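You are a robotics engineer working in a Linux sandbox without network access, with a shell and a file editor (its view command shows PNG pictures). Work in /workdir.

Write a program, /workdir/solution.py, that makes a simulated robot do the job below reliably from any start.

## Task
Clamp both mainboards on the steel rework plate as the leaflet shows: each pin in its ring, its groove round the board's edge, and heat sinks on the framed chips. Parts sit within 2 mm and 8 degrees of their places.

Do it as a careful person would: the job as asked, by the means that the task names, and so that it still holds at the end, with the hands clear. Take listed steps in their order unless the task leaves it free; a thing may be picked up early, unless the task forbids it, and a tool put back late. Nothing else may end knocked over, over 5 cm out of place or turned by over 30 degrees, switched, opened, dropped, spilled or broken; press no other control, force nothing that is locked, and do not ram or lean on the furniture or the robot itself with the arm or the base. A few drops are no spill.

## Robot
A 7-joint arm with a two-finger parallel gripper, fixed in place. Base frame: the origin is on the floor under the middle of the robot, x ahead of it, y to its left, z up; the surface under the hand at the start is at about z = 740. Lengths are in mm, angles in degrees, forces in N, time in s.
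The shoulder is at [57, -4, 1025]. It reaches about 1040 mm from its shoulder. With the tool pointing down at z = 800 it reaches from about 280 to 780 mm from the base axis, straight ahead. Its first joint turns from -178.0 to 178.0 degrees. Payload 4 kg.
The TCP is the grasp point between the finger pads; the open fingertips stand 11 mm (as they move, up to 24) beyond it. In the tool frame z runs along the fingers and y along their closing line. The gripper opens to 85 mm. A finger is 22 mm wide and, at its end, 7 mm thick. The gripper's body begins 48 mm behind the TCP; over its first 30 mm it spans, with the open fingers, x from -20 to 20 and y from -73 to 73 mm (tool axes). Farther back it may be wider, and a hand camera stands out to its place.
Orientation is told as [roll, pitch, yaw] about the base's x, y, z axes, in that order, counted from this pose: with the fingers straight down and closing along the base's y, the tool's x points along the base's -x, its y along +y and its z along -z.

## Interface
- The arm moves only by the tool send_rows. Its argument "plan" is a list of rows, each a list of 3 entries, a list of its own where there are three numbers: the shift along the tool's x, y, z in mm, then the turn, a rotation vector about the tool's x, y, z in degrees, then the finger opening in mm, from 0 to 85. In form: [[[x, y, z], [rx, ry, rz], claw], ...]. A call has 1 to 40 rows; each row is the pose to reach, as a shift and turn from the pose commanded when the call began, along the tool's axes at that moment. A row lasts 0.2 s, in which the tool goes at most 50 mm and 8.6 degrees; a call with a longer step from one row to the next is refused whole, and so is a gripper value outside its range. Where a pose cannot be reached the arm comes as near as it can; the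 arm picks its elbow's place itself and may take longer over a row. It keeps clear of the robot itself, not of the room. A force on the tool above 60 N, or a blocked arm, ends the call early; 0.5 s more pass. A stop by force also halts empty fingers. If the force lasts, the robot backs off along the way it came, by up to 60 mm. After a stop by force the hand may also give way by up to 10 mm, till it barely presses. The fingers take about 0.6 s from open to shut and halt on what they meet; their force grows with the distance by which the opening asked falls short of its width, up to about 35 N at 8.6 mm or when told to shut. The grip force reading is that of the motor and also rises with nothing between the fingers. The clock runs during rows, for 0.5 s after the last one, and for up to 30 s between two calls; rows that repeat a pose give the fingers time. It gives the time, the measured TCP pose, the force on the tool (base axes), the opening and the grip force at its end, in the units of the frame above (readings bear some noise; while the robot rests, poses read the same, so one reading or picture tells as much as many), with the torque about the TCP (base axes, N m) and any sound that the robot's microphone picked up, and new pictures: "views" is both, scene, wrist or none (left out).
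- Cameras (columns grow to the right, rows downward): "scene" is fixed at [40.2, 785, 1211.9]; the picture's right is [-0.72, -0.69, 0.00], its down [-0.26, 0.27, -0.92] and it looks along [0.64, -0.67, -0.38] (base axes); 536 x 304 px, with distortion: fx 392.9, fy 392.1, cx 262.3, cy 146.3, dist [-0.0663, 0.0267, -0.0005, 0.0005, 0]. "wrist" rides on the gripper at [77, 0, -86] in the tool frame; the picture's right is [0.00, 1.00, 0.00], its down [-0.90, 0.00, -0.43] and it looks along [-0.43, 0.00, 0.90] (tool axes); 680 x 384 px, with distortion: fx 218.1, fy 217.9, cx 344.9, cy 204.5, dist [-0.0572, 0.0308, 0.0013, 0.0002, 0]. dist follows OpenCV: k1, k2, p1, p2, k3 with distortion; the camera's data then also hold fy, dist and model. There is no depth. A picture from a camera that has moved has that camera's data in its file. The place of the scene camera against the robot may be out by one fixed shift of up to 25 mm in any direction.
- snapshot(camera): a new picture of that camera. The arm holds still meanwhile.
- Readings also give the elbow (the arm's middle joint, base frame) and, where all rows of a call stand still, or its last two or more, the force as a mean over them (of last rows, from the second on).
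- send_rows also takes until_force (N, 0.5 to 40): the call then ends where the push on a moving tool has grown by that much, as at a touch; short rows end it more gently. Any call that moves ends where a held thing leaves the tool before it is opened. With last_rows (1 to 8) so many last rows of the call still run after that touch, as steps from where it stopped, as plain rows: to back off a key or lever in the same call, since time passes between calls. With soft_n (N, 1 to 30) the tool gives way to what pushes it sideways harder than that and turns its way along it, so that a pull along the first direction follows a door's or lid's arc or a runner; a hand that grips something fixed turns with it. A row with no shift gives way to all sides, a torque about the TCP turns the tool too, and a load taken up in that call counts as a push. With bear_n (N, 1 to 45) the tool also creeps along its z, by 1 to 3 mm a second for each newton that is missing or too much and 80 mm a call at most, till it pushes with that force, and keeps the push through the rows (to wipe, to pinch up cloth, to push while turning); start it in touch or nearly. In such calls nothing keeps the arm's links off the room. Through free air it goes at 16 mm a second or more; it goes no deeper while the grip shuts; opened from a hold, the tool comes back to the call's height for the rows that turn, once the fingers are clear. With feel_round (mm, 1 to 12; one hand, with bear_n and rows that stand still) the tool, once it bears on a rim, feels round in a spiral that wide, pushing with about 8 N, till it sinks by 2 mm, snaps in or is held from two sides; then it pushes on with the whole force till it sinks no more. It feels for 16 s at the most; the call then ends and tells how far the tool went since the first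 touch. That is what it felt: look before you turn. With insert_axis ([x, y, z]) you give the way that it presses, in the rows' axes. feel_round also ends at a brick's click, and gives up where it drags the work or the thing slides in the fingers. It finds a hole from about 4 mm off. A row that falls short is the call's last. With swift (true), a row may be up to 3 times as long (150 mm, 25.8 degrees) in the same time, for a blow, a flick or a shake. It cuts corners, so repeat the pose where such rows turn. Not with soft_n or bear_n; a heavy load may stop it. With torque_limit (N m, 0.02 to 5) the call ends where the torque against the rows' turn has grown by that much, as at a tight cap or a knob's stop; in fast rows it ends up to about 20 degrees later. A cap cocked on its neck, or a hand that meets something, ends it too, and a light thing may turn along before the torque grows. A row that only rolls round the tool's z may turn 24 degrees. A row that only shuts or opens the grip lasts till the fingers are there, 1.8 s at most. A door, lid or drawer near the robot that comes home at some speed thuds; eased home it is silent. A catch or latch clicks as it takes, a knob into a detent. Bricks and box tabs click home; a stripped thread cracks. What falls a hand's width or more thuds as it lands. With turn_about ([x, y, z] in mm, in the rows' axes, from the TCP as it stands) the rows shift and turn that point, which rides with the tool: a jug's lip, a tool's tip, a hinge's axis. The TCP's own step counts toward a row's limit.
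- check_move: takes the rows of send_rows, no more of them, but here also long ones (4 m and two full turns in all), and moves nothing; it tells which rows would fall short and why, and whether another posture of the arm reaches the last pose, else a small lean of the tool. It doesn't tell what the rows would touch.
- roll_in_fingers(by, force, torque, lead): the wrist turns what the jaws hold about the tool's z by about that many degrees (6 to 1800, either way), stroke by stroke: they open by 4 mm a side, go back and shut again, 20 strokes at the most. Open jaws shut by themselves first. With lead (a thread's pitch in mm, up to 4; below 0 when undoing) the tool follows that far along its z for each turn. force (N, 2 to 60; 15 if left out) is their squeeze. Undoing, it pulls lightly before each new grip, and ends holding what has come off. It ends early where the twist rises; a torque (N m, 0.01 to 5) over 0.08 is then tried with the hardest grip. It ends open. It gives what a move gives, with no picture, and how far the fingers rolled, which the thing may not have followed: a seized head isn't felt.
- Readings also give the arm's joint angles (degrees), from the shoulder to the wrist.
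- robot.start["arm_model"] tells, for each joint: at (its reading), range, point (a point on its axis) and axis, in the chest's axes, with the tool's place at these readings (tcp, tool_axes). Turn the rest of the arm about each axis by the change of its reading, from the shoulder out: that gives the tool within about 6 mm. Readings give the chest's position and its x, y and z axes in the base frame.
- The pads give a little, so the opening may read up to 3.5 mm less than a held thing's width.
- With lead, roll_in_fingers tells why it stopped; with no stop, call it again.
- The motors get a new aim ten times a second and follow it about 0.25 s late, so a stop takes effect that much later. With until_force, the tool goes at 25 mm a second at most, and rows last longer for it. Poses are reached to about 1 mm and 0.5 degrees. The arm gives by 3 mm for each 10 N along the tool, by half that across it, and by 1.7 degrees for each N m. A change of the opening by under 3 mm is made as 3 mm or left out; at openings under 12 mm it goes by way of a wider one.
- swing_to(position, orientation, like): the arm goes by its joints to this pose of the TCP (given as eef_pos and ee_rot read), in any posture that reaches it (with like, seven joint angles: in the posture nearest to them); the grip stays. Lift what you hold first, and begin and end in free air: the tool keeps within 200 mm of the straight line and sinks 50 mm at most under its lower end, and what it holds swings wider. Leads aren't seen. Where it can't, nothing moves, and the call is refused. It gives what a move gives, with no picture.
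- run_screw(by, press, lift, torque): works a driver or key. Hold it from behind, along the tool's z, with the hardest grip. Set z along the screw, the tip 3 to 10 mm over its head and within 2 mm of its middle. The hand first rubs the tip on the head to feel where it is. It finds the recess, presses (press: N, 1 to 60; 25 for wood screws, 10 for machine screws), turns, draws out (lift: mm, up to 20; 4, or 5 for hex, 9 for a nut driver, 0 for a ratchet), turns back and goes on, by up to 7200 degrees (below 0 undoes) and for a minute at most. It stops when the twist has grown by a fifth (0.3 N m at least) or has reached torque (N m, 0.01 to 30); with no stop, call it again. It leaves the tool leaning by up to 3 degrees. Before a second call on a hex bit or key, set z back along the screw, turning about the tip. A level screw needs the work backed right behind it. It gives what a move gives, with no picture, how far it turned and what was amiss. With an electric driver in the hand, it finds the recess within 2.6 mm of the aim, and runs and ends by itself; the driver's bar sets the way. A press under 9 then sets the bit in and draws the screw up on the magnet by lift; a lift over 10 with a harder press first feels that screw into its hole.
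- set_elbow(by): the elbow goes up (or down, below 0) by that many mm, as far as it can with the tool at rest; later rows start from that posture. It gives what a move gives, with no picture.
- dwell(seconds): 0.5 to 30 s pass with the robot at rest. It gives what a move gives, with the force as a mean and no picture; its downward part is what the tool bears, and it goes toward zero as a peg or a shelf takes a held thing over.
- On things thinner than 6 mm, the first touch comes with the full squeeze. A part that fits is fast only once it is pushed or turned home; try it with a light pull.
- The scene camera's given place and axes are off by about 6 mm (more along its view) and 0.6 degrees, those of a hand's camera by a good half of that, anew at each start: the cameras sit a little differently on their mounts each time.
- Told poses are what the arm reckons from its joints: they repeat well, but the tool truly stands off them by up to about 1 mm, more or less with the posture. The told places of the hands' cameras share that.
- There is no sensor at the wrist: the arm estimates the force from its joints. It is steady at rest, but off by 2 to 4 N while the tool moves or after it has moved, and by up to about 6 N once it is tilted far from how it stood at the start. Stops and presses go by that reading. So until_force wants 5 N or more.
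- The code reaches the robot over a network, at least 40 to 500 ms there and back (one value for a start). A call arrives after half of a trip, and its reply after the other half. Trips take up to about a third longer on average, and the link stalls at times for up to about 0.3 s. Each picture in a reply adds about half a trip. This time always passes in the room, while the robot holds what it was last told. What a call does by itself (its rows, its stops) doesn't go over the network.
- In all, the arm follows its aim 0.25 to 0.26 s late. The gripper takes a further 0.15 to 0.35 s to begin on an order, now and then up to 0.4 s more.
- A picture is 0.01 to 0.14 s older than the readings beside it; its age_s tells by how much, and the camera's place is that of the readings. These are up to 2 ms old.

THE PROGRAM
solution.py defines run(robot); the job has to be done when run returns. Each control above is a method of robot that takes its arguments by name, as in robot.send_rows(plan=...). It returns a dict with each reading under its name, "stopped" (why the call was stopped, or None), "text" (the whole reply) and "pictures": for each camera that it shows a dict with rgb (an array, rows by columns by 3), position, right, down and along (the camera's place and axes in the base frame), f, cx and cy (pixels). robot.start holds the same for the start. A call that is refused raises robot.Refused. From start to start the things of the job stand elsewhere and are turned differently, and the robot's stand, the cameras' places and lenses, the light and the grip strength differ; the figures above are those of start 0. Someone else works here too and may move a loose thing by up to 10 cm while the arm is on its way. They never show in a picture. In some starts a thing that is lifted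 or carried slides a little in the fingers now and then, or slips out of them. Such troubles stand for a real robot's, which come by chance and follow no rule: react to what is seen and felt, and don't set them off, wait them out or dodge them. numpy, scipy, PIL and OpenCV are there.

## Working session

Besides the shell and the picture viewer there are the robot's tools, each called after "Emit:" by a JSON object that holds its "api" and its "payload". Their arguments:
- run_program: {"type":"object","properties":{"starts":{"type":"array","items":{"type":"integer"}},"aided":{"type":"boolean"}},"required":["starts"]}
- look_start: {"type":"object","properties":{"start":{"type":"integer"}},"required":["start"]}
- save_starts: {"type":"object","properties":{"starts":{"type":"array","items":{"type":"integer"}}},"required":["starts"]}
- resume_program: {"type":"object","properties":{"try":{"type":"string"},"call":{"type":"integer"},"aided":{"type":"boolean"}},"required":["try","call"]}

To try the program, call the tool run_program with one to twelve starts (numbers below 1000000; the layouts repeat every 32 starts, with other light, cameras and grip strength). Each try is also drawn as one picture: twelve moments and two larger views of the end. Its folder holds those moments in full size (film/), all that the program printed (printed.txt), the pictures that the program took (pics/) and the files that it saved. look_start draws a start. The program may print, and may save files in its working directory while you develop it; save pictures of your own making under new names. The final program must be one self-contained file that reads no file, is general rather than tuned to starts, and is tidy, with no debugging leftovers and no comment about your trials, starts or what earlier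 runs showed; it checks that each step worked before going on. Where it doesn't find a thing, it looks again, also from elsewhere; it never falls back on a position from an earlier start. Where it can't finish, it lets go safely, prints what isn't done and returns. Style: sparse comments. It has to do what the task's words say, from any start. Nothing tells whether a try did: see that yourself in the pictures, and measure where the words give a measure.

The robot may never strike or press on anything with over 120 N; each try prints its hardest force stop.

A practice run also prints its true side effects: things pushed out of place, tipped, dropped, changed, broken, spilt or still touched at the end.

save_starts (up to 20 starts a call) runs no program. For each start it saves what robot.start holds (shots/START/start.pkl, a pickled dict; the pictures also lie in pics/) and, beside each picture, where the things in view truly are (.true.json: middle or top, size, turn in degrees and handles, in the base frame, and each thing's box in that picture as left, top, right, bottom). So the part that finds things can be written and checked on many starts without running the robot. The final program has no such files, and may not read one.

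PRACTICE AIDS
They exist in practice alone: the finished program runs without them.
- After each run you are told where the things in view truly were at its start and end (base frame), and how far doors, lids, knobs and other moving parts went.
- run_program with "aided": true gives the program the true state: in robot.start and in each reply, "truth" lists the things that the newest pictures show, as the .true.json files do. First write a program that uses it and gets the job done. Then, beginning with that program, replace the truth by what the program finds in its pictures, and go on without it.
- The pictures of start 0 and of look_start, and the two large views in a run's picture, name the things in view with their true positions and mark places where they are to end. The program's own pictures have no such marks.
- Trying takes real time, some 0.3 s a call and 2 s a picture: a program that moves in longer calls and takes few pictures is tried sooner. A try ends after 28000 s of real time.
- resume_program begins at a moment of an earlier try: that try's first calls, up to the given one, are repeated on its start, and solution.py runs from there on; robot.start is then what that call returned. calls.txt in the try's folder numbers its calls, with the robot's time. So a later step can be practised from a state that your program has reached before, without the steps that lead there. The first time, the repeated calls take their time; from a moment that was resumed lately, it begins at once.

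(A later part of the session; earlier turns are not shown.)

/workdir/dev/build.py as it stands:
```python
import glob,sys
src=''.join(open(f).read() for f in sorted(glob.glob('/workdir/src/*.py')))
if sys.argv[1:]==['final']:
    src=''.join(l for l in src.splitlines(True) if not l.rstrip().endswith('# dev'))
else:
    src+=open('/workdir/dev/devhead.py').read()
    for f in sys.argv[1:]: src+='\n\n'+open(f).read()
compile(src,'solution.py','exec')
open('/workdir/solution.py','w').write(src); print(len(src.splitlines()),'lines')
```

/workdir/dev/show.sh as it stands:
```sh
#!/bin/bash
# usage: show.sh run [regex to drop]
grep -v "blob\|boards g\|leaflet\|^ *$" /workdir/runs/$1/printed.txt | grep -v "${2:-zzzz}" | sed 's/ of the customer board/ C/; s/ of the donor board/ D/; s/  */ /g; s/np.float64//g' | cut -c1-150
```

View /workdir/runs/059_start165/film.png

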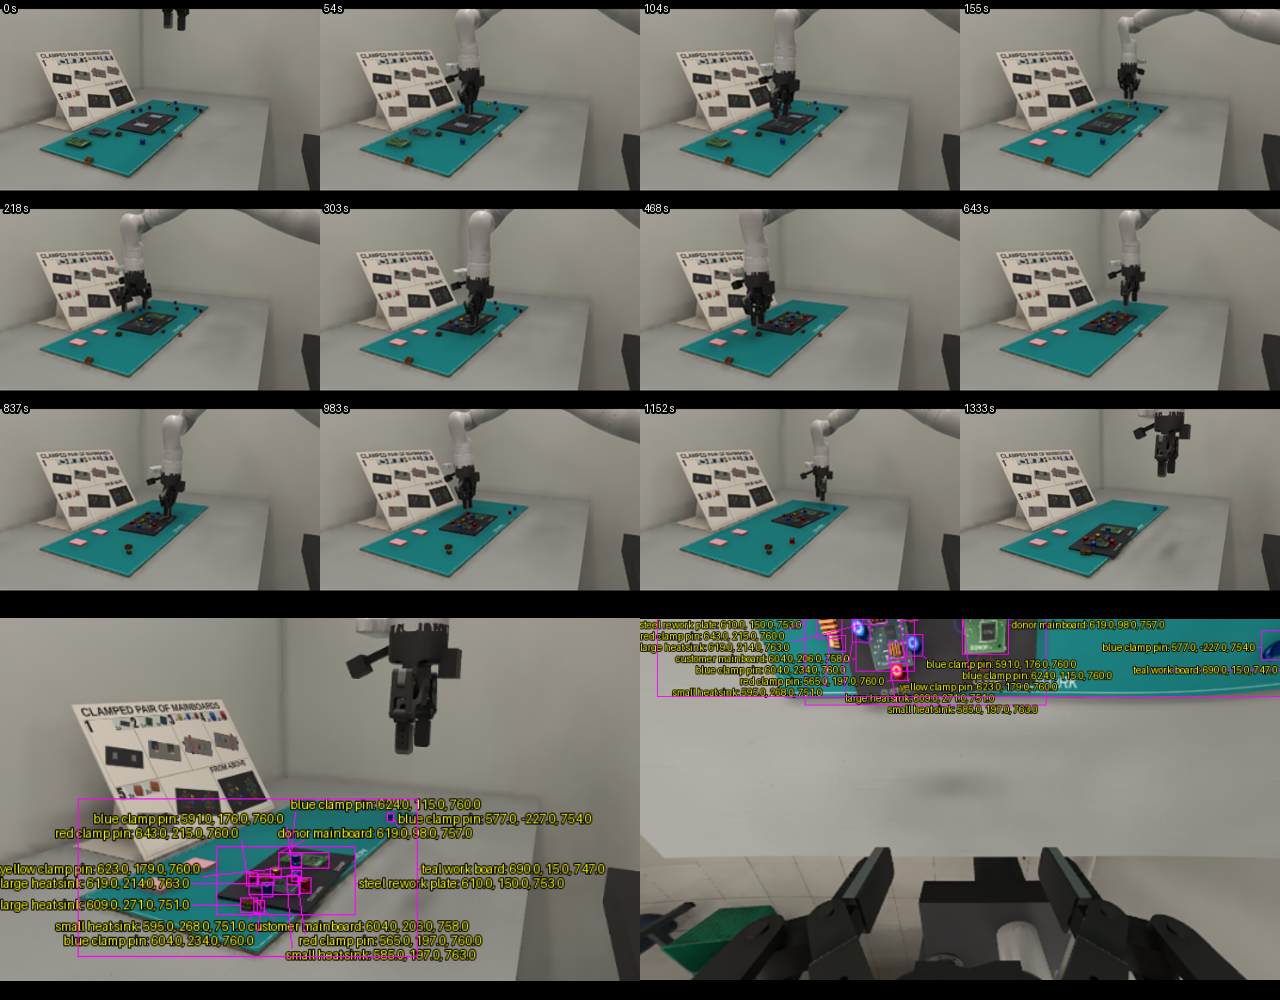

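```bash
cd /workdir; cat src/e_job.py
```

```text
@dataclass
class Held:
    """A thing in the fingers: its pose in the tool frame, and where the tool can put it back."""
    kind: Kind
    offset: Pose
    width: int
    home: Pose


class Hand:
    """Moves that keep clear of the work and watch the grip."""

    def __init__(self, robot, site):
        self.arm, self.site = Arm(robot), site
        self.planner = Planner(self.arm, site)
        self.mount, self.held = np.zeros(6), None

    def view(self):
        if "wrist" not in (self.arm.reply.get("pictures") or ()):
            self.move([self.arm.aim], until_force=15, look=True)
        return View(self.arm.reply["pictures"]["wrist"], self.arm.pose, self.arm.opening, self.mount)

    def solid(self, claw=None):
        """Points of the hand, with its fingers as they are and as asked, and of what it holds."""
        if self.held:
            return np.vstack([hand_points(self.held.width), self.held.offset(self.held.kind.hull())])
        return np.vstack([hand_points(round(x)) for x in (self.arm.claw, claw or self.arm.claw)])

    def move(self, path, claw=None, **options):
        done = self.arm.follow(path, claw, **options)
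        if self.held and (self.arm.opening < self.held.width - 3.7 or self.arm.reply["grip_force"] < 2):
            self.held = None
            raise Failed("a part slipped out of the fingers")
        return done

    def straight(self, goal, step=45.0, rest=0, **options):
        return self.move(self.arm.line(self.arm.aim, goal, step=step) + [goal] * rest, **options)

    def set_claw(self, claw):
        self.move([self.arm.aim] * 2, claw)

    def rise(self):
        goal = self.planner.hover(self.arm.aim, self.solid())
        if np.linalg.norm(goal.p - self.arm.aim.p) > 1.5 and not self.straight(goal, step=6):
            raise Failed("the hand is caught")

    def unwind(self):
        """A steep lean may flip the wrist. High over the table, swings back to the posture that the plans assume."""
        for point in (vec(440, 0, 1000), vec(400, 0, 1100)):
            if self.arm.flipped and not self.held:
                self.rise()
                self.straight(Pose(point, self.arm.aim.R))
                self.arm.swing(Pose(point, tool(180)))
                note("UNWIND", self.arm.reply["joint angles"])  # dev

    def go(self, goals, claw=None):
        """Travels to the first of the goals that has a clear way, and gives the view from there."""
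        self.unwind()
        arm, planner, solid = self.arm, self.planner, self.solid(claw)
        start = planner.hover(arm.aim, solid)
        for goal in goals:
            if arm.joints(goal) is None or not planner.free(goal, solid):
                continue
            for on_the_way in (claw, None):
                body = self.solid(on_the_way)
                if path := arm.route(start, goal, lambda x: planner.free(x, body)):
                    path = [start] + path if start.p[2] > arm.aim.p[2] + 2 else path
                    if on_the_way != claw:
                        path = [goal] if self.move(path) else None
                    if not (path and self.move(path + [goal] * 2, claw, look=True)):
                        raise Failed("the arm was stopped on its way")
                    return self.view()
        raise Failed("the arm has no clear way")

    def look_at(self, point, slant, earlier=()):
        return self.go(self.planner.viewpoints(point, slant, earlier, self.solid(85)), 85)

    def feel(self, goal, overshoot=4.0):
        """Comes straight down over goal until it bears lightly on something."""
        arm = self.arm
        for _ in range(5):
            above = goal.at_height(arm.aim.p[2] - 1)
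            if self.move([above] + arm.line(above, goal.shifted(-overshoot * UP), step=0.7), until_force=5) and arm.pose.p[2] < arm.aim.p[2] + 1.5:
                break
            depth = arm.pose.p[2] - 2.2
            self.straight(arm.aim.at_height(depth), step=1.2, rest=1, until_force=15, look=True)
            note("   feel %.2f %.2f" % (depth + 2.2 - goal.p[2], arm.pose.p[2] - goal.p[2]), arm.reply["force"])  # dev
            if arm.pose.p[2] > depth + 1:
                return
        raise Failed("nothing was felt where a surface should be")

    def grasp(self, thing, plan):
        """From the hover over a thing, comes down round it and grips."""
        grip, goal = plan.grip, plan.start @ plan.grip.tool
        for _ in range(2):
            if self.straight(goal, step=4, rest=1, until_force=7) or np.linalg.norm(self.arm.pose.p - goal.p) < 1.5:
                break
        else:
            raise Failed("the fingers met something on their way down")
        self.set_claw(grip.width - 5)
        note("   gripped", self.arm.opening, self.arm.reply["grip_force"], goal.local(self.arm.pose.p))  # dev
        if not grip.width - 3.6 < self.arm.opening < grip.width + 1.5:
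            self.set_claw(grip.width + plan.start_spare)
            raise Failed("the fingers did not close on the part as planned")
        self.site.loose.remove(thing)
        self.held = Held(thing.kind, Pose(self.arm.pose.local(plan.start.p) * [1, 0, 1], grip.tool.R.T), grip.width, goal)

    def push(self, board, pusher, path):
        """Bears down behind a board, so that the fingertips can't ride over its edge, and pushes it with their narrow sides."""
        hands = [pose @ pusher.tool for pose in path]
        self.go([self.planner.hover(hands[0], hand_points(pusher.width))], pusher.width)
        self.straight(hands[0].shifted(7 * UP), step=4, until_force=7)
        self.feel(hands[0])
        done = self.move([hand.at_height(self.arm.pose.p[2] - 1.3) for hand in hands], until_force=16)
        board.pose, board.sure = path[-1], False
        self.rise()
        if not done:
            raise Failed("a board met something as it was pushed")

    def release(self, spare):
        """Eases the press and lets go."""
        arm = self.arm
        if arm.aim.p[2] < arm.pose.p[2] - 0.3:
            self.move([Pose(arm.pose.p, arm.aim.R)], until_force=15)
        held, self.held = self.held, None
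        self.set_claw(held.width + spare)

    def set_down(self, goal, spare):
        """Sets the held thing down with the tool at goal, as a loose thing."""
        held = self.held
        self.rise()
        self.go([self.planner.hover(goal, self.solid())])
        self.straight(goal.shifted(7 * UP), step=4, until_force=7)
        self.feel(goal, 7)
        self.site.loose.append(Thing(held.kind, Pose(self.arm.pose(held.offset.p), np.eye(3))))
        self.release(spare)
        self.rise()

    def come_clear(self):
        """Puts back what is held, or else lets it go as low as it can, and rises."""
        if self.held:
            try:
                self.set_down(self.held.home, 8)
            except Failed:
                if self.held:
                    self.straight(self.arm.aim.at_height(self.site.table), step=3, until_force=7)
                    self.release(8)
        self.rise()


class Job:
    def __init__(self, robot):
        self.site = Site()
        self.hand = Hand(robot, self.site)
        self.arm, self.planner = self.hand.arm, self.hand.planner
        self.surveys, self.placings = 0, Counter()

    def find_mat(self):
        site, views = self.site, [self.hand.view()]
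        for y in (0, 300, -300, None):
            try:
                site.find_mat(views)
                break
            except Failed:
                if y is None:
                    raise
                self.arm.swing(Pose(vec(420, y, 1080), tool(180)))
                views.append(self.hand.view())
        site.find_leaflet([])
        self.arm.swing(Pose(vec(440, site.mat.pose.p[1], 980), tool(180)))

    def survey(self):
        """Looks over the mat and round it, from other points each time."""
        site, views = self.site, []
        shift = rz(137 * self.surveys) @ [30 * min(self.surveys, 2), 0, 0]
        self.surveys += 1
        for x, y in ((-150, 180), (60, 180), (60, -180), (-150, -180)):
            point = site.mat.pose([x, y, 217]) + shift
            views.append(self.hand.go([Pose(point - [back, 0, 0], tool(180, tilt)) for back in (0, 50) for tilt in range(0, 26, 5)], 85))
        return views

    def prepare(self):
        """Finds the work place, and calibrates the camera on the plate and its height by touch."""
        site, hand = self.site, self.hand
        overview = self.survey()
        site.find_mat(overview)
        site.find_leaflet(overview)
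        site.find_plate(overview)
        middle, close = site.plate.p, []
        bearing = self.planner.bearing(middle)
        for n, yaw in enumerate(range(60, 301, 60)):
            height, side = ((150, 45), (190, -45))[n % 2]
            goals = [Pose(middle + (height + more) * UP - R @ (CAMERA + [-30, side, 0]), R)
                     for more in (0, 40) for R in (tool(bearing + yaw + turn) for turn in (0, 20, -20))]
            close.append(hand.go(goals, 85))
        site.calibrate(close)
        site.find_loose(overview)
        spots = site.plate(lattice([0], [0, -25, 25, -45, 45], [0]))
        spot = max(spots, key=lambda p: min(45, *(box.gap(p) for box in site.obstacles())))
        goal = Pose(spot + tip_length(16) * UP, tool(bearing + 180))
        hand.go([self.planner.hover(goal, hand_points(16))], 16)
        hand.straight(goal.shifted(10 * UP), step=4, until_force=7)
        hand.feel(goal, 10)
        site.level = self.arm.pose.p[2] - tip_length(self.arm.opening)
        note("level", site.level)  # dev
        hand.rise()
        site.calibrate(close)
        site.find_mat(overview)
        site.find_leaflet(overview)
        site.find_loose(overview)

    def look_again(self):
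        site, views = self.site, self.survey()
        try:
            site.track_plate(views)
        except Failed:
            site.find_plate(views)
        site.find_loose(views)

    def inspect(self, thing):
        """Finds a loose thing's kind and pose from close by, with more views while there is doubt."""
        site, point, views, found = self.site, thing.pose.p, [], None
        others = site.small_things(thing)
        if thing.kind.family == "board":
            for slant in (0, 35, 35):
                views.append(self.hand.look_at(point, slant, views).without(others))
            found = recognise_board(thing.kind, views, point, site.board_heights(point))
        else:
            for n in range(7):
                views.append(self.hand.look_at(point, 35 if n < 3 else 48, views).without(others))
                if n >= 1 + (thing.kind.family == "sink"):
                    found, margin = recognise(thing.kind.colour, views, point, site.floors)
                    if margin > (0.2 if found and found.pose.tilt < 10 else 0.5) or (n > 2 + site.failures(thing) and not found):
                        break
        if not found:
            site.loose.remove(thing)
            site.setbacks.append(point)
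            raise Failed(f"no {thing.kind.colour} {thing.kind.family} is where one was seen")
        thing.kind, thing.pose, thing.sure = found.kind, found.pose, True

    def pick(self, thing, plan):
        """Grips the thing after a last look at it. False if it has moved since the plan was made."""
        hand, claw = self.hand, plan.grip.width + plan.start_spare
        hover = self.planner.hover(plan.start @ plan.grip.tool, hand_points(plan.grip.width))
        view = hand.go([hover], claw).without(self.site.small_things(thing))
        if not (self.site.nearly_placed(thing) or in_sight(thing, view)):
            before = thing.pose
            self.inspect(thing)
            if np.linalg.norm(thing.pose.p - before.p) > 2:
                return False
            hand.go([hover], claw)
        hand.grasp(thing, plan)
        return True

    def lift(self, thing):
        if thing.kind.family == "board" and abs(thing.pose.p[2] - self.site.level - 3.7) < 1.2:
            self.site.stands.append(Box(thing.pose.at_height(self.site.level - 2), vec(14, 24, 4)))
        if thing.kind.round:
            self.unhook(thing)
        self.hand.rise()

    def unhook(self, pin):
        """Slides a gripped pin off a board's edge, so that it can be lifted."""
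        for board in (x for x in self.site.things() if x.sure and x.kind.family == "board"):
            pose = board.pose.levelled()
            local = pose.local(pin.pose.p)
            beyond = abs(local[:2]) - board.kind.size[:2] / 2
            if 0 < beyond.max() < 9 and pin.pose.p[2] < self.site.level + 10:
                out = pose.R[:, beyond.argmax()] * np.sign(local[beyond.argmax()])
                self.hand.held.home = self.arm.aim.shifted((12 - beyond.max()) * out)
                self.hand.straight(self.hand.held.home, step=2)

    def gauge(self, place, rest=None):
        """Measures the plate and the held thing in one picture; gives the place's pose and the thing's pose relative to it.
        With rest, the thing is known to be that far above its place."""
        view, held = self.hand.view(), self.hand.held
        pose = self.arm.pose @ held.offset
        target = (self.site.track_plate([view], [Thing(held.kind, pose)]) @ self.site.target(place)).levelled()
        if rest is not None:
            pose = pose.at_height(target.p[2] + rest)
        pose = refine_held(held.kind, view, pose)
        before = held.offset  # dev
        if not pose:
            raise Failed(f"the {place.name} doesn't sit in the fingers as it should")
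        held.offset = self.arm.pose.inverse() @ pose
        error = target.inverse() @ pose
        note("   gauge", "in hand", held.offset.p - before.p, "error", error.p, rotvec(error.R))  # dev
        return target, error

    def holding_at(self, pose):
        """The tool's pose with the held thing at that pose."""
        return pose @ self.hand.held.offset.inverse()

    def seat_board(self, place):
        """Lowers a board onto its pegs, anew while it lands on top of them."""
        hand, allowance = self.hand, np.zeros(3)
        target, _ = self.gauge(place)
        for _ in range(5):
            hand.straight(self.holding_at(target.shifted(7 * UP)), step=4, rest=2, until_force=7, look=True)
            target, _ = self.gauge(place)
            hand.feel(self.holding_at(target.shifted(allowance)))
            target, error = self.gauge(place)
            if error.p[2] < 1.6 and abs(error.p[:2]).max() < 1:
                return
            allowance -= target.R @ (np.clip(error.p, -0.8, 0.8) * [0.5, 0.5, 0])
            hand.straight(self.arm.aim.shifted(7 * UP), step=3)
        raise Failed(f"the {place.name} doesn't go onto its pegs")

    def seat_pin(self, place):
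        """Sets a pin on the plate outside its ring and slides it in."""
        target, _ = self.gauge(place)
        outside = self.holding_at(target @ place.entry())
        self.hand.straight(outside.shifted(6 * UP), step=4, until_force=7)
        self.hand.feel(outside)
        self.slide_pin(place, self.arm.pose.p[2] + 0.1)

    def slide_pin(self, place, level):
        """With the tool at that level, slides a pin into its ring, so that its groove takes the board's edge."""
        hand, arm = self.hand, self.arm
        target, error = self.gauge(place, 0)
        hand.move([arm.aim.at_height(level)], until_force=15)
        for _ in range(4):
            before = error.p[0]
            for out, step in ((np.clip(before, 1.4, 4.5), 1.5), (PIN_SLACK, 1)):
                riding = max(arm.pose.p[2] - level - 0.1, 0)
                start = arm.aim.at_height(np.clip(arm.aim.p[2] - riding, level - 0.9, level))
                goal = self.holding_at(target.shifted(out * target.R[:, 0])).at_height(start.p[2])
                hand.move([start] + arm.line(start, goal, step=step) + [goal], until_force=20, look=out < 1)
                note("   slid %.1f: riding %.2f aim %.2f -> %.2f" % (out, riding, start.p[2] - level, arm.pose.p[2] - level))  # dev
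            target, error = self.gauge(place, 0)
            if abs(error.p[1]) < 0.7 and not PIN_SLACK + 0.4 < error.p[0] < before - 0.3:  # there, or stopped by the board
                return

    def seat_sink(self, place):
        """Dips a corner of a heat sink into the chip's frame and slides it into the frame's corner. Let go, it settles flat."""
        hand, arm, entry = self.hand, self.arm, place.entry()
        target, _ = self.gauge(place)
        hand.straight(self.holding_at(target @ entry).shifted(6 * UP), step=4, until_force=7)
        hand.feel(self.holding_at(target @ entry))
        hand.move([Pose(arm.pose.p + 0.3 * UP, arm.aim.R)], until_force=15, look=True)
        before = np.inf
        for _ in range(4):
            target, error = self.gauge(place, entry.p[2])
            short = (SINK_SLIDE + 0.5 - (error.p - entry.p) * place.inward) * [1, 1, 0]
            note("   short", short)  # dev
            if not 0.45 < short.max() < before - 0.3:  # there, or stopped by the frame
                return
            before = short.max()
            hand.straight(arm.aim.shifted(target.R @ (place.inward * np.maximum(short, 0))), step=0.8, rest=1, until_force=9, look=True)

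    def measure(self, place, views):
        """A placed thing's pose in the plate's frame, or None if it doesn't show there."""
        site, kind = self.site, place.kind
        others = [Thing(x.kind, site.plate @ pose) for x, pose in site.placed.items() if x is not place and x.board]
        views = [view.without(others if kind.family == "board" else []) for view in views]
        pose = kind.top.search(views, site.plate @ site.placed[place], 5, 0.5)[0]
        pose, share = kind.top.fit(views, pose, [1, 1, 1, FIRM, FIRM, FIRM] if kind.round else [1, 1, 1, 2, 2, 2])
        error = (site.plate @ site.target(place)).inverse() @ pose  # dev
        note("   audit", place.name, error.p, rotvec(error.R), "share %.2f" % share)  # dev
        return site.plate.inverse() @ pose if share > 0.4 else None

    def sits_well(self, place, pose):
        """A small part gets two tries for the best fit. Then less will do, still within the 2 mm and 8 degrees asked for."""
        if pose is None:
            return False
        error = self.site.target(place).inverse() @ pose
        shift, height, turn = (1.6, 0.7, 3.5) if place.board and self.placings[place] < 3 else (1.75, 1.1, 6.5)
        lined_up = np.linalg.norm((pose.p - place.ring)[:2]) < 1.95 if place.kind.round else turn_between(error.R, np.eye(3)) < turn
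        return np.linalg.norm(error.p[:2]) < shift and abs(error.p[2]) < height and lined_up

    def overlook(self, board, side, doubted):
        """A view of a board with the whole plate round it, and the plate's pose in that view."""
        site, goals = self.site, []
        yaw = site.plate.yaw + 90 + 180 * (abs(wrap(site.plate.yaw - 90 - self.planner.bearing(site.plate.p))) > 90)
        for tilt, turn in itertools.product((0, 8, 16), (0, 15, -15)):
            R = tool(yaw + turn, tilt, self.planner.bearing(site.plate.p))
            eye = site.plate(board.pose.p * [0.8, 0, 0]) + tool(yaw) @ [75 - abs(side) / 2, side, -142 - tilt]
            goals.append(Pose(eye - R @ CAMERA, R))
        view = self.hand.go(goals, 85)
        return view, site.track_plate([view], doubted=doubted)

    def audit(self, board):
        """Checks a board and all that is on it. What is amiss in two pairs of views counts as loose again, and with the board all does."""
        site, sights = self.site, []
        doubtful = group = [place for place in PLACES if place in site.placed and board in (place, place.board)]
        for side in (65, 30):
            sights += [self.overlook(board, x, group) for x in (side, -side)]
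            views = [view.moved(site.plate @ plate.inverse()) for view, plate in sights]
            poses = {place: self.measure(place, views) for place in group}
            heights = [pose.p[2] - place.pose.p[2] for place, pose in poses.items() if pose]
            poses = {place: pose and pose.shifted(-np.median(heights + [0, 0]) * UP) for place, pose in poses.items()}
            for place in doubtful:
                if self.sits_well(place, poses[place]):
                    site.placed[place] = poses[place].levelled().at_height(place.pose.p[2])
                    doubtful = [x for x in doubtful if x is not place]
            if not doubtful:
                return
        for place in group if board in doubtful else doubtful:
            note("AMISS", place.name)  # dev
            last = site.placed.pop(place)
            site.loose.append(Thing(place.kind, site.plate @ (poses[place] or last), poses[place] is not None))

    def choose(self, place):
        """The loose thing to handle next for a place: one that is in the way, or else the nearest that may suit."""
        site = self.site
        spot = Box(site.plate @ site.target(place), place.kind.size / 2)
        things = [x for x in site.loose if x.kind is place.kind]
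        things = things or [x for x in site.loose if not x.sure and x.kind in WARM_KINDS and place.kind in WARM_KINDS]
        if not things:
            raise Failed(f"no part is in sight for the {place.name}")
        thing = min(things, key=lambda x: (site.failures(x) // 2, spot.gap(x.pose.p)))
        strays = [x for x in site.loose if x is not thing and x.kind.family != "board" and not (place.board and site.nearly_placed(x))]
        return min([x for x in strays if spot.gap(x.pose.p) < 24] + [thing], key=lambda x: site.failures(x) // 3), thing

    def advance(self, place):
        """One step toward filling a place: a close look at a thing, setting it aside upright, or placing it."""
        thing, wanted = self.choose(place)
        note("==", place.name, thing.kind.colour, thing.kind.size[0], thing.pose.p, thing.sure)  # dev
        try:
            if not thing.sure:
                self.inspect(thing)
            elif plan := thing is wanted and thing.pose.tilt < 50 and self.planner.direct(thing, place):
                note("   plan", plan.grip.tool.p, "yaw %.0f" % (plan.start @ plan.grip.tool).yaw, plan.start_spare, plan.end_spare)  # dev
                if self.pick(thing, plan):
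                    self.seat(thing, place, plan)
            else:
                self.set_aside(thing)
        except Failed:
            if thing.sure:
                self.site.setbacks.append(thing.pose.p)
            raise

    def seat(self, thing, place, plan):
        """Brings the gripped thing to its place. A pin that stands just outside its ring is slid in without lifting."""
        site, hand, off = self.site, self.hand, plan.end.inverse() @ plan.start
        if place.kind.round and -2.5 < off.p[0] < 10 and abs(off.p[1]) < 4 and abs(off.p[2]) < 0.8 and turn_between(off.R, np.eye(3)) < 10:
            note("   NUDGE", off.p)  # dev
            self.slide_pin(place, self.arm.aim.p[2])
        else:
            self.lift(thing)
            hand.go([self.planner.hover(self.holding_at(site.plate @ site.target(place) @ place.entry()), hand.solid())])
            {"board": self.seat_board, "pin": self.seat_pin, "sink": self.seat_sink}[place.kind.family](place)
        hand.release(plan.end_spare)
        site.placed[place] = site.target(place)
        self.placings[place] += 1
        hand.rise()
        self.audit(place.board or place)

    def set_aside(self, thing):
        """Moves a thing to a clear spot; where the fingers have no room for that, turns to its neighbours."""
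        near = [x for x in self.site.loose if x is not thing and np.linalg.norm(x.pose.p - thing.pose.p) < thing.kind.size[1] / 2 + 45]
        if unsure := [x for x in near if not x.sure and self.site.failures(x) < 2]:
            self.inspect(unsure[0])
            return
        if way := thing.kind.family == "board" and self.planner.slide(thing):
            note("   slide", way[0].tool.p, way[1][-1].p, way[1][-1].yaw, len(way[1]))  # dev
            self.hand.push(thing, *way)
            return
        for other in [thing] + near:
            if plan := other.sure and other.kind.family != "board" and self.planner.restage(other):
                note("   restage", plan.grip.tool.p, "slants %.0f %.0f" % (180 - (plan.start @ plan.grip.tool).tilt, 180 - (plan.end @ plan.grip.tool).tilt), "end tilt %.0f" % plan.end.tilt, plan.end.p)  # dev
                if self.pick(other, plan):
                    self.lift(other)
                    self.hand.set_down(plan.end @ plan.grip.tool, plan.end_spare)
                    self.site.setbacks += [plan.end.p] * bool(plan.start.tilt < 10)
                return
        raise Failed(f"the fingers can't get at a {thing.kind.colour} {thing.kind.family}")

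    def open_places(self):
        return [place for place in PLACES if place not in self.site.placed]

    def begin(self):
        self.find_mat()
        for tries_left in (2, 1, 0):
            try:
                return self.prepare()
            except Failed as trouble:
                note("TROUBLE", trouble)  # dev
                if not tries_left:
                    raise
                self.hand.rise()

    def work(self):
        self.begin()
        steps, stale, checked = Counter(), False, False
        while not checked:
            place = next(iter(self.open_places()), None)
            steps[place] += 1
            if steps[place] > 60:
                raise Failed("too many tries")
            try:
                if stale:
                    self.hand.come_clear()
                    self.look_again()
                    stale = False
                if place:
                    self.advance(place)
                else:
                    for board in BOARDS:
                        self.audit(board)
                    checked = not self.open_places()
            except Failed as trouble:
                print(f"Looking again: {trouble}.")
                steps[place] += 3
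                stale = True

    def withdraw(self):
        self.hand.come_clear()
        point = vec(440, self.arm.aim.p[1], 960)
        self.hand.go([Pose(point, tool(180)), self.arm.aim.at_height(960)], 85)


def run(robot):
    robot = Logged(robot)  # dev
    job = Job(robot)
    robot.job = job  # dev
    try:
        job.work()
        print("Both boards are clamped and all heat sinks are in place.")
    except Exception as trouble:
        import traceback; traceback.print_exc(file=__import__("sys").stdout)  # dev
        print(f"Stopped: {trouble}. Not done: {', '.join(place.name for place in job.open_places()) or 'the last check'}.")
    finally:  # dev
        robot.save()  # dev
    try:
        if job.site.leaflet:
            job.withdraw()
    except Exception as trouble:
        print(f"The hand could not withdraw: {trouble}.")
    robot.save(True)  # dev
```

```bash
cd /workdir; head -c 1500 runs/059_start165/calls.txt; echo; wc runs/059_start165/calls.txt; cat dev/lib.py; cat dev/devhead.py; cat dev/tr.sh; cat dev/mkrep.py; ls runs/059_start165/pics | head -8
```

```text
1 8.3 s swing_to
2 10.4 s send_rows
3 12.6 s send_rows
4 15.5 s send_rows
5 17.9 s send_rows
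6 33.8 s send_rows
7 36.6 s send_rows
8 39.3 s send_rows
9 42.1 s send_rows
10 44.8 s send_rows
11 54.4 s send_rows
12 56.1 s send_rows
13 61.0 s send_rows
14 62.2 s send_rows
15 64.2 s send_rows
16 73.3 s send_rows
17 75.3 s send_rows
18 77.3 s send_rows
19 84.9 s send_rows
20 87.4 s send_rows
21 88.9 s send_rows
22 90.5 s send_rows
23 92.5 s send_rows
24 94.9 s send_rows
25 98.8 s send_rows
26 100.1 s send_rows
27 101.2 s send_rows
28 102.4 s send_rows
29 104.1 s send_rows
30 105.5 s send_rows
31 107.3 s send_rows
32 109.4 s send_rows
33 111.7 s send_rows
34 113.7 s send_rows
35 121.1 s send_rows
36 123.6 s send_rows
37 125.1 s send_rows
38 126.8 s send_rows
39 129.6 s send_rows
40 131.8 s send_rows
41 135.0 s send_rows
42 136.3 s send_rows
43 138.2 s send_rows
44 139.4 s send_rows
45 140.5 s send_rows
46 142.0 s send_rows
47 143.8 s send_rows
48 145.2 s send_rows
49 147.0 s send_rows
50 149.3 s send_rows
51 151.2 s send_rows
52 154.9 s send_rows
53 157.2 s send_rows
54 159.2 s send_rows
55 161.0 s send_rows
56 163.5 s send_rows
57 165.5 s send_rows
58 167.7 s send_rows
59 168.9 s send_rows
60 169.9 s send_rows
61 171.6 s send_rows
62 173.6 s send_rows
63 175.3 s send_rows
64 176.7 s send_rows
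65 180.2 s send_rows
66 182.0 s send_rows
67 183.6 s send_rows
68 185.8 s send_rows
69 188.3 s send_rows
70 190.7 s send_rows
71 192.1 s send_rows
72 194.0 s send_rows
73 197.4 s send_rows
74 
  580  2320 12742 runs/059_start165/calls.txt
import glob,pickle,time,sys,json
for _f in sorted(glob.glob('/workdir/src/*.py')): exec(compile(open(_f).read(),_f,'exec'))
def note(*a):
    if VERB: print(*a)
VERB=True
np.set_printoptions(precision=2,suppress=True,linewidth=200)
def hand_of(d): return Pose(vec(*d["eef_pos"]), Rotation.from_euler("xyz", d["ee_rot"], degrees=True).as_matrix() @ TOOL_DOWN)
def load(run,mount=None):
    L=pickle.load(open(f'/workdir/runs/{run}/log.pkl','rb')); mount=np.zeros(6) if mount is None else mount
    return [(t,View(d['pictures']['wrist'],hand_of(d),d['opening'],mount),d) for t,d in L if 'wrist' in d.get('pictures',{}) and 'eef_pos' in d]
def mont(ims,cols,out='/tmp/a.png'):
    ims=[np.clip(i,0,255).astype(np.uint8) for i in ims]; ims=[np.dstack([i]*3) if i.ndim==2 else i for i in ims]
    h=max(i.shape[0] for i in ims); w=max(i.shape[1] for i in ims)
    ims=[cv2.copyMakeBorder(np.ascontiguousarray(i),0,h-i.shape[0],0,w-i.shape[1],0) for i in ims]
    while len(ims)%cols: ims.append(ims[0]*0)
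    cv2.imwrite(out,np.vstack([np.hstack(ims[i:i+cols]) for i in range(0,len(ims),cols)])[...,::-1])
def crop(v,P,half=30,sc=4,pts=(),txt=''):
    u=np.round(v.project(np.array(P,float))).astype(int); u=np.clip(u,0,[679,383])
    im=cv2.copyMakeBorder(v.rgb,half,half,half,half,0)[u[1]:u[1]+2*half,u[0]:u[0]+2*half]
    im=cv2.resize(im,None,fx=sc,fy=sc,interpolation=cv2.INTER_CUBIC)
    for k,Q in enumerate(pts):
        for q in (v.project(Q) if Q.shape[-1]==3 else Q).reshape(-1,2):
            cv2.circle(im,tuple(np.round(((q-u+half+.5)*sc-.5)*16).astype(int)),14,[(255,0,255),(0,255,0),(255,255,0)][k%3],-1,16,4)
    cv2.putText(im,txt,(2,12),0,.42,(255,255,0),1,16)
    return im
from PIL import Image
def logof(run):
    L=pickle.load(open(f'/workdir/runs/{run}/log.pkl','rb'))
    F=sorted(glob.glob(f'/workdir/runs/{run}/pics/*_wrist.png'),key=lambda f:int(f.split('/')[-1].split('_')[0]))
    P=[e for e in L if e['pic']]
    for e,f in zip(P[::-1],F[::-1]): e['file']=f[:-4]
    return L
def viewof(run,e,mount=None):
    f=e['file']
    j=json.load(open(f+'.json')); j['rgb']=np.array(Image.open(f+'.png').convert('RGB'))
    return View(j,hand_of(e),e['opening'],e['mount'].copy() if mount is None else mount)
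def calls(run,a,b):
    for e in logof(run):
        if a<=e['call']<=b and 'eef_pos' in e:
            h=hand_of(e); aim=Pose(*e['aim'])
            near=[(t['name'][:8],t['centre'],t['yaw'],t['tilt']) for t in e.get('truth',[]) if np.hypot(*(np.array(t['centre'][:2])-h.p[:2]))<14]
            print(e['call'],e['clock'],'r',e.get('rows'),'c',e.get('claw'),h.p,'yaw%.0f'%wrap(h.yaw-180),'lag',h.p-aim.p,rotvec(h.R@aim.R.T).round(1),'F',e['force'],e['opening'],e['grip_force'],(e['stopped'] or '')[:18],near if e['pic'] else '')


import pickle, time
np.set_printoptions(precision=2, suppress=True, linewidth=200)
STATE = {"call": 0, "clock": 0.0}


def note(*a):
    print("[%d %.0f]" % (STATE["call"], STATE["clock"]), *a)


class Logged:
    def __init__(self, robot):
        self.r, self.start, self.Refused, self.log, self.job = robot, robot.start, robot.Refused, [], None

    def __getattr__(self, name):
        def call(**k):
            STATE["call"] += 1
            d = getattr(self.r, name)(**k)
            STATE["clock"] = d.get("clock", 0)
            e = {a: b for a, b in d.items() if a != "pictures"}
            e.update(call=STATE["call"], name=name, opts={a: b for a, b in k.items() if a != "plan"}, pic=bool(d.get("pictures")))
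            if self.job:
                h, s = self.job.hand, self.job.site
                aim = self.job.arm.aim
                if "plan" in k:
                    aim = aim.nudged(np.r_[k["plan"][-1][0], k["plan"][-1][1]])
                    e["claw"], e["rows"] = k["plan"][-1][2], len(k["plan"])
                e.update(aim=(aim.p, aim.R), mount=h.mount.copy(), level=s.level, plate=s.plate and (s.plate.p, s.plate.R),
                         held=h.held and (h.held.kind.colour, h.held.kind.size[0], h.held.offset.p, h.held.offset.R),
                         placed={PLACES.index(x): (p.p, p.R) for x, p in s.placed.items()})
            self.log.append(e)
            if d.get("stopped") and ("until_force" not in k or "force on the tool" not in d["stopped"]):
                note("STOP", d["stopped"])
            if d.get("sound"):
                note("SOUND", d["sound"])
            return d
        return call

    def save(self, last=False):
        pickle.dump(self.log, open("log.pkl", "wb"))
        if last:
            note("END")
            print(" " * 3000)
#!/bin/bash
# troubles of runs
for r in "$@"; do for d in /workdir/runs/$r*; do n=$(basename $d); echo "## $n"; /workdir/dev/show.sh $n | grep "Looking\|STOP\|AMISS\|TROUBLE\|Stopped\|Both\|restage\|UNWIND\|SOUND\|slide\|NUDGE\|Error\|withdraw" | cut -c1-${W:-90} | head -${N:-14}; done; done
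"""usage: mkrep.py RUN FROM TO -> solution that replays calls FROM+1..TO as single calls with truth"""
import sys,pickle,subprocess
run,a,b=sys.argv[1],int(sys.argv[2]),int(sys.argv[3])
L=pickle.load(open(f'/workdir/runs/{run}/log.pkl','rb'))
S=[dict(call=e['call'],aim=e['aim'],claw=e.get('claw'),opts=e['opts'],rows=e.get('rows'),eef=e['eef_pos'],stopped=e['stopped']) for e in L if a<=e['call']<=b]
open('/tmp/rep.py','w').write(f'''
def run(robot):
    S = pickle.loads({pickle.dumps(S)!r})
    arm = Arm(robot); arm.claw = S[0]["claw"]; arm.aim = Pose(*S[0]["aim"])
    first = {{}}
    def show(tag):
        out = []
        for t in arm.reply["truth"]:
            if not any(k in t["name"] for k in ("pin", "board", "plate", "sink")): continue
            c = vec(*t["centre"])
            key = min(first, key=lambda k: np.linalg.norm(first[k][0] - c) + 99 * (k[0] != t["name"]), default=None)
            if key is None or key[0] != t["name"] or np.linalg.norm(first[key][0] - c) > 12:
                first[(t["name"], len(first))] = (c, t["tilt"]); continue
            if np.linalg.norm(first[key][0] - c) > 0.15 or abs(first[key][1] - t["tilt"]) > 0.2:
                out.append("%s%d %s t%.1f" % (t["name"][:5], key[1], (c - first[key][0]).round(1), t["tilt"]))
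            first[key] = (c, t["tilt"])
        print(tag, arm.pose.p.round(1), arm.reply["force"], "; ".join(out))
    arm.read(robot.send_rows(plan=[[[0,0,0],[0,0,0],arm.claw]], views="both")); show("start")
    for e in S[1:]:
        goal = Pose(*e["aim"])
        opts = {{k: v for k, v in e["opts"].items() if k != "views"}}
        path = arm.line(arm.aim, goal, step=max(np.linalg.norm(goal.p - arm.aim.p) / e["rows"], 1e-3))
        arm.follow(path, e["claw"], **opts)
        arm.read(dict(arm.reply, truth=robot.send_rows(plan=[[[0,0,0],[0,0,0],arm.claw]], views="both")["truth"])); show(e["call"])
    print(" " * 3000)
''')
subprocess.run(['python3','/workdir/dev/build.py','/tmp/rep.py'])
000_scene.json
000_scene.png
000_wrist.json
000_wrist.png
003_wrist.json
003_wrist.png
004_wrist.json
004_wrist.png
```

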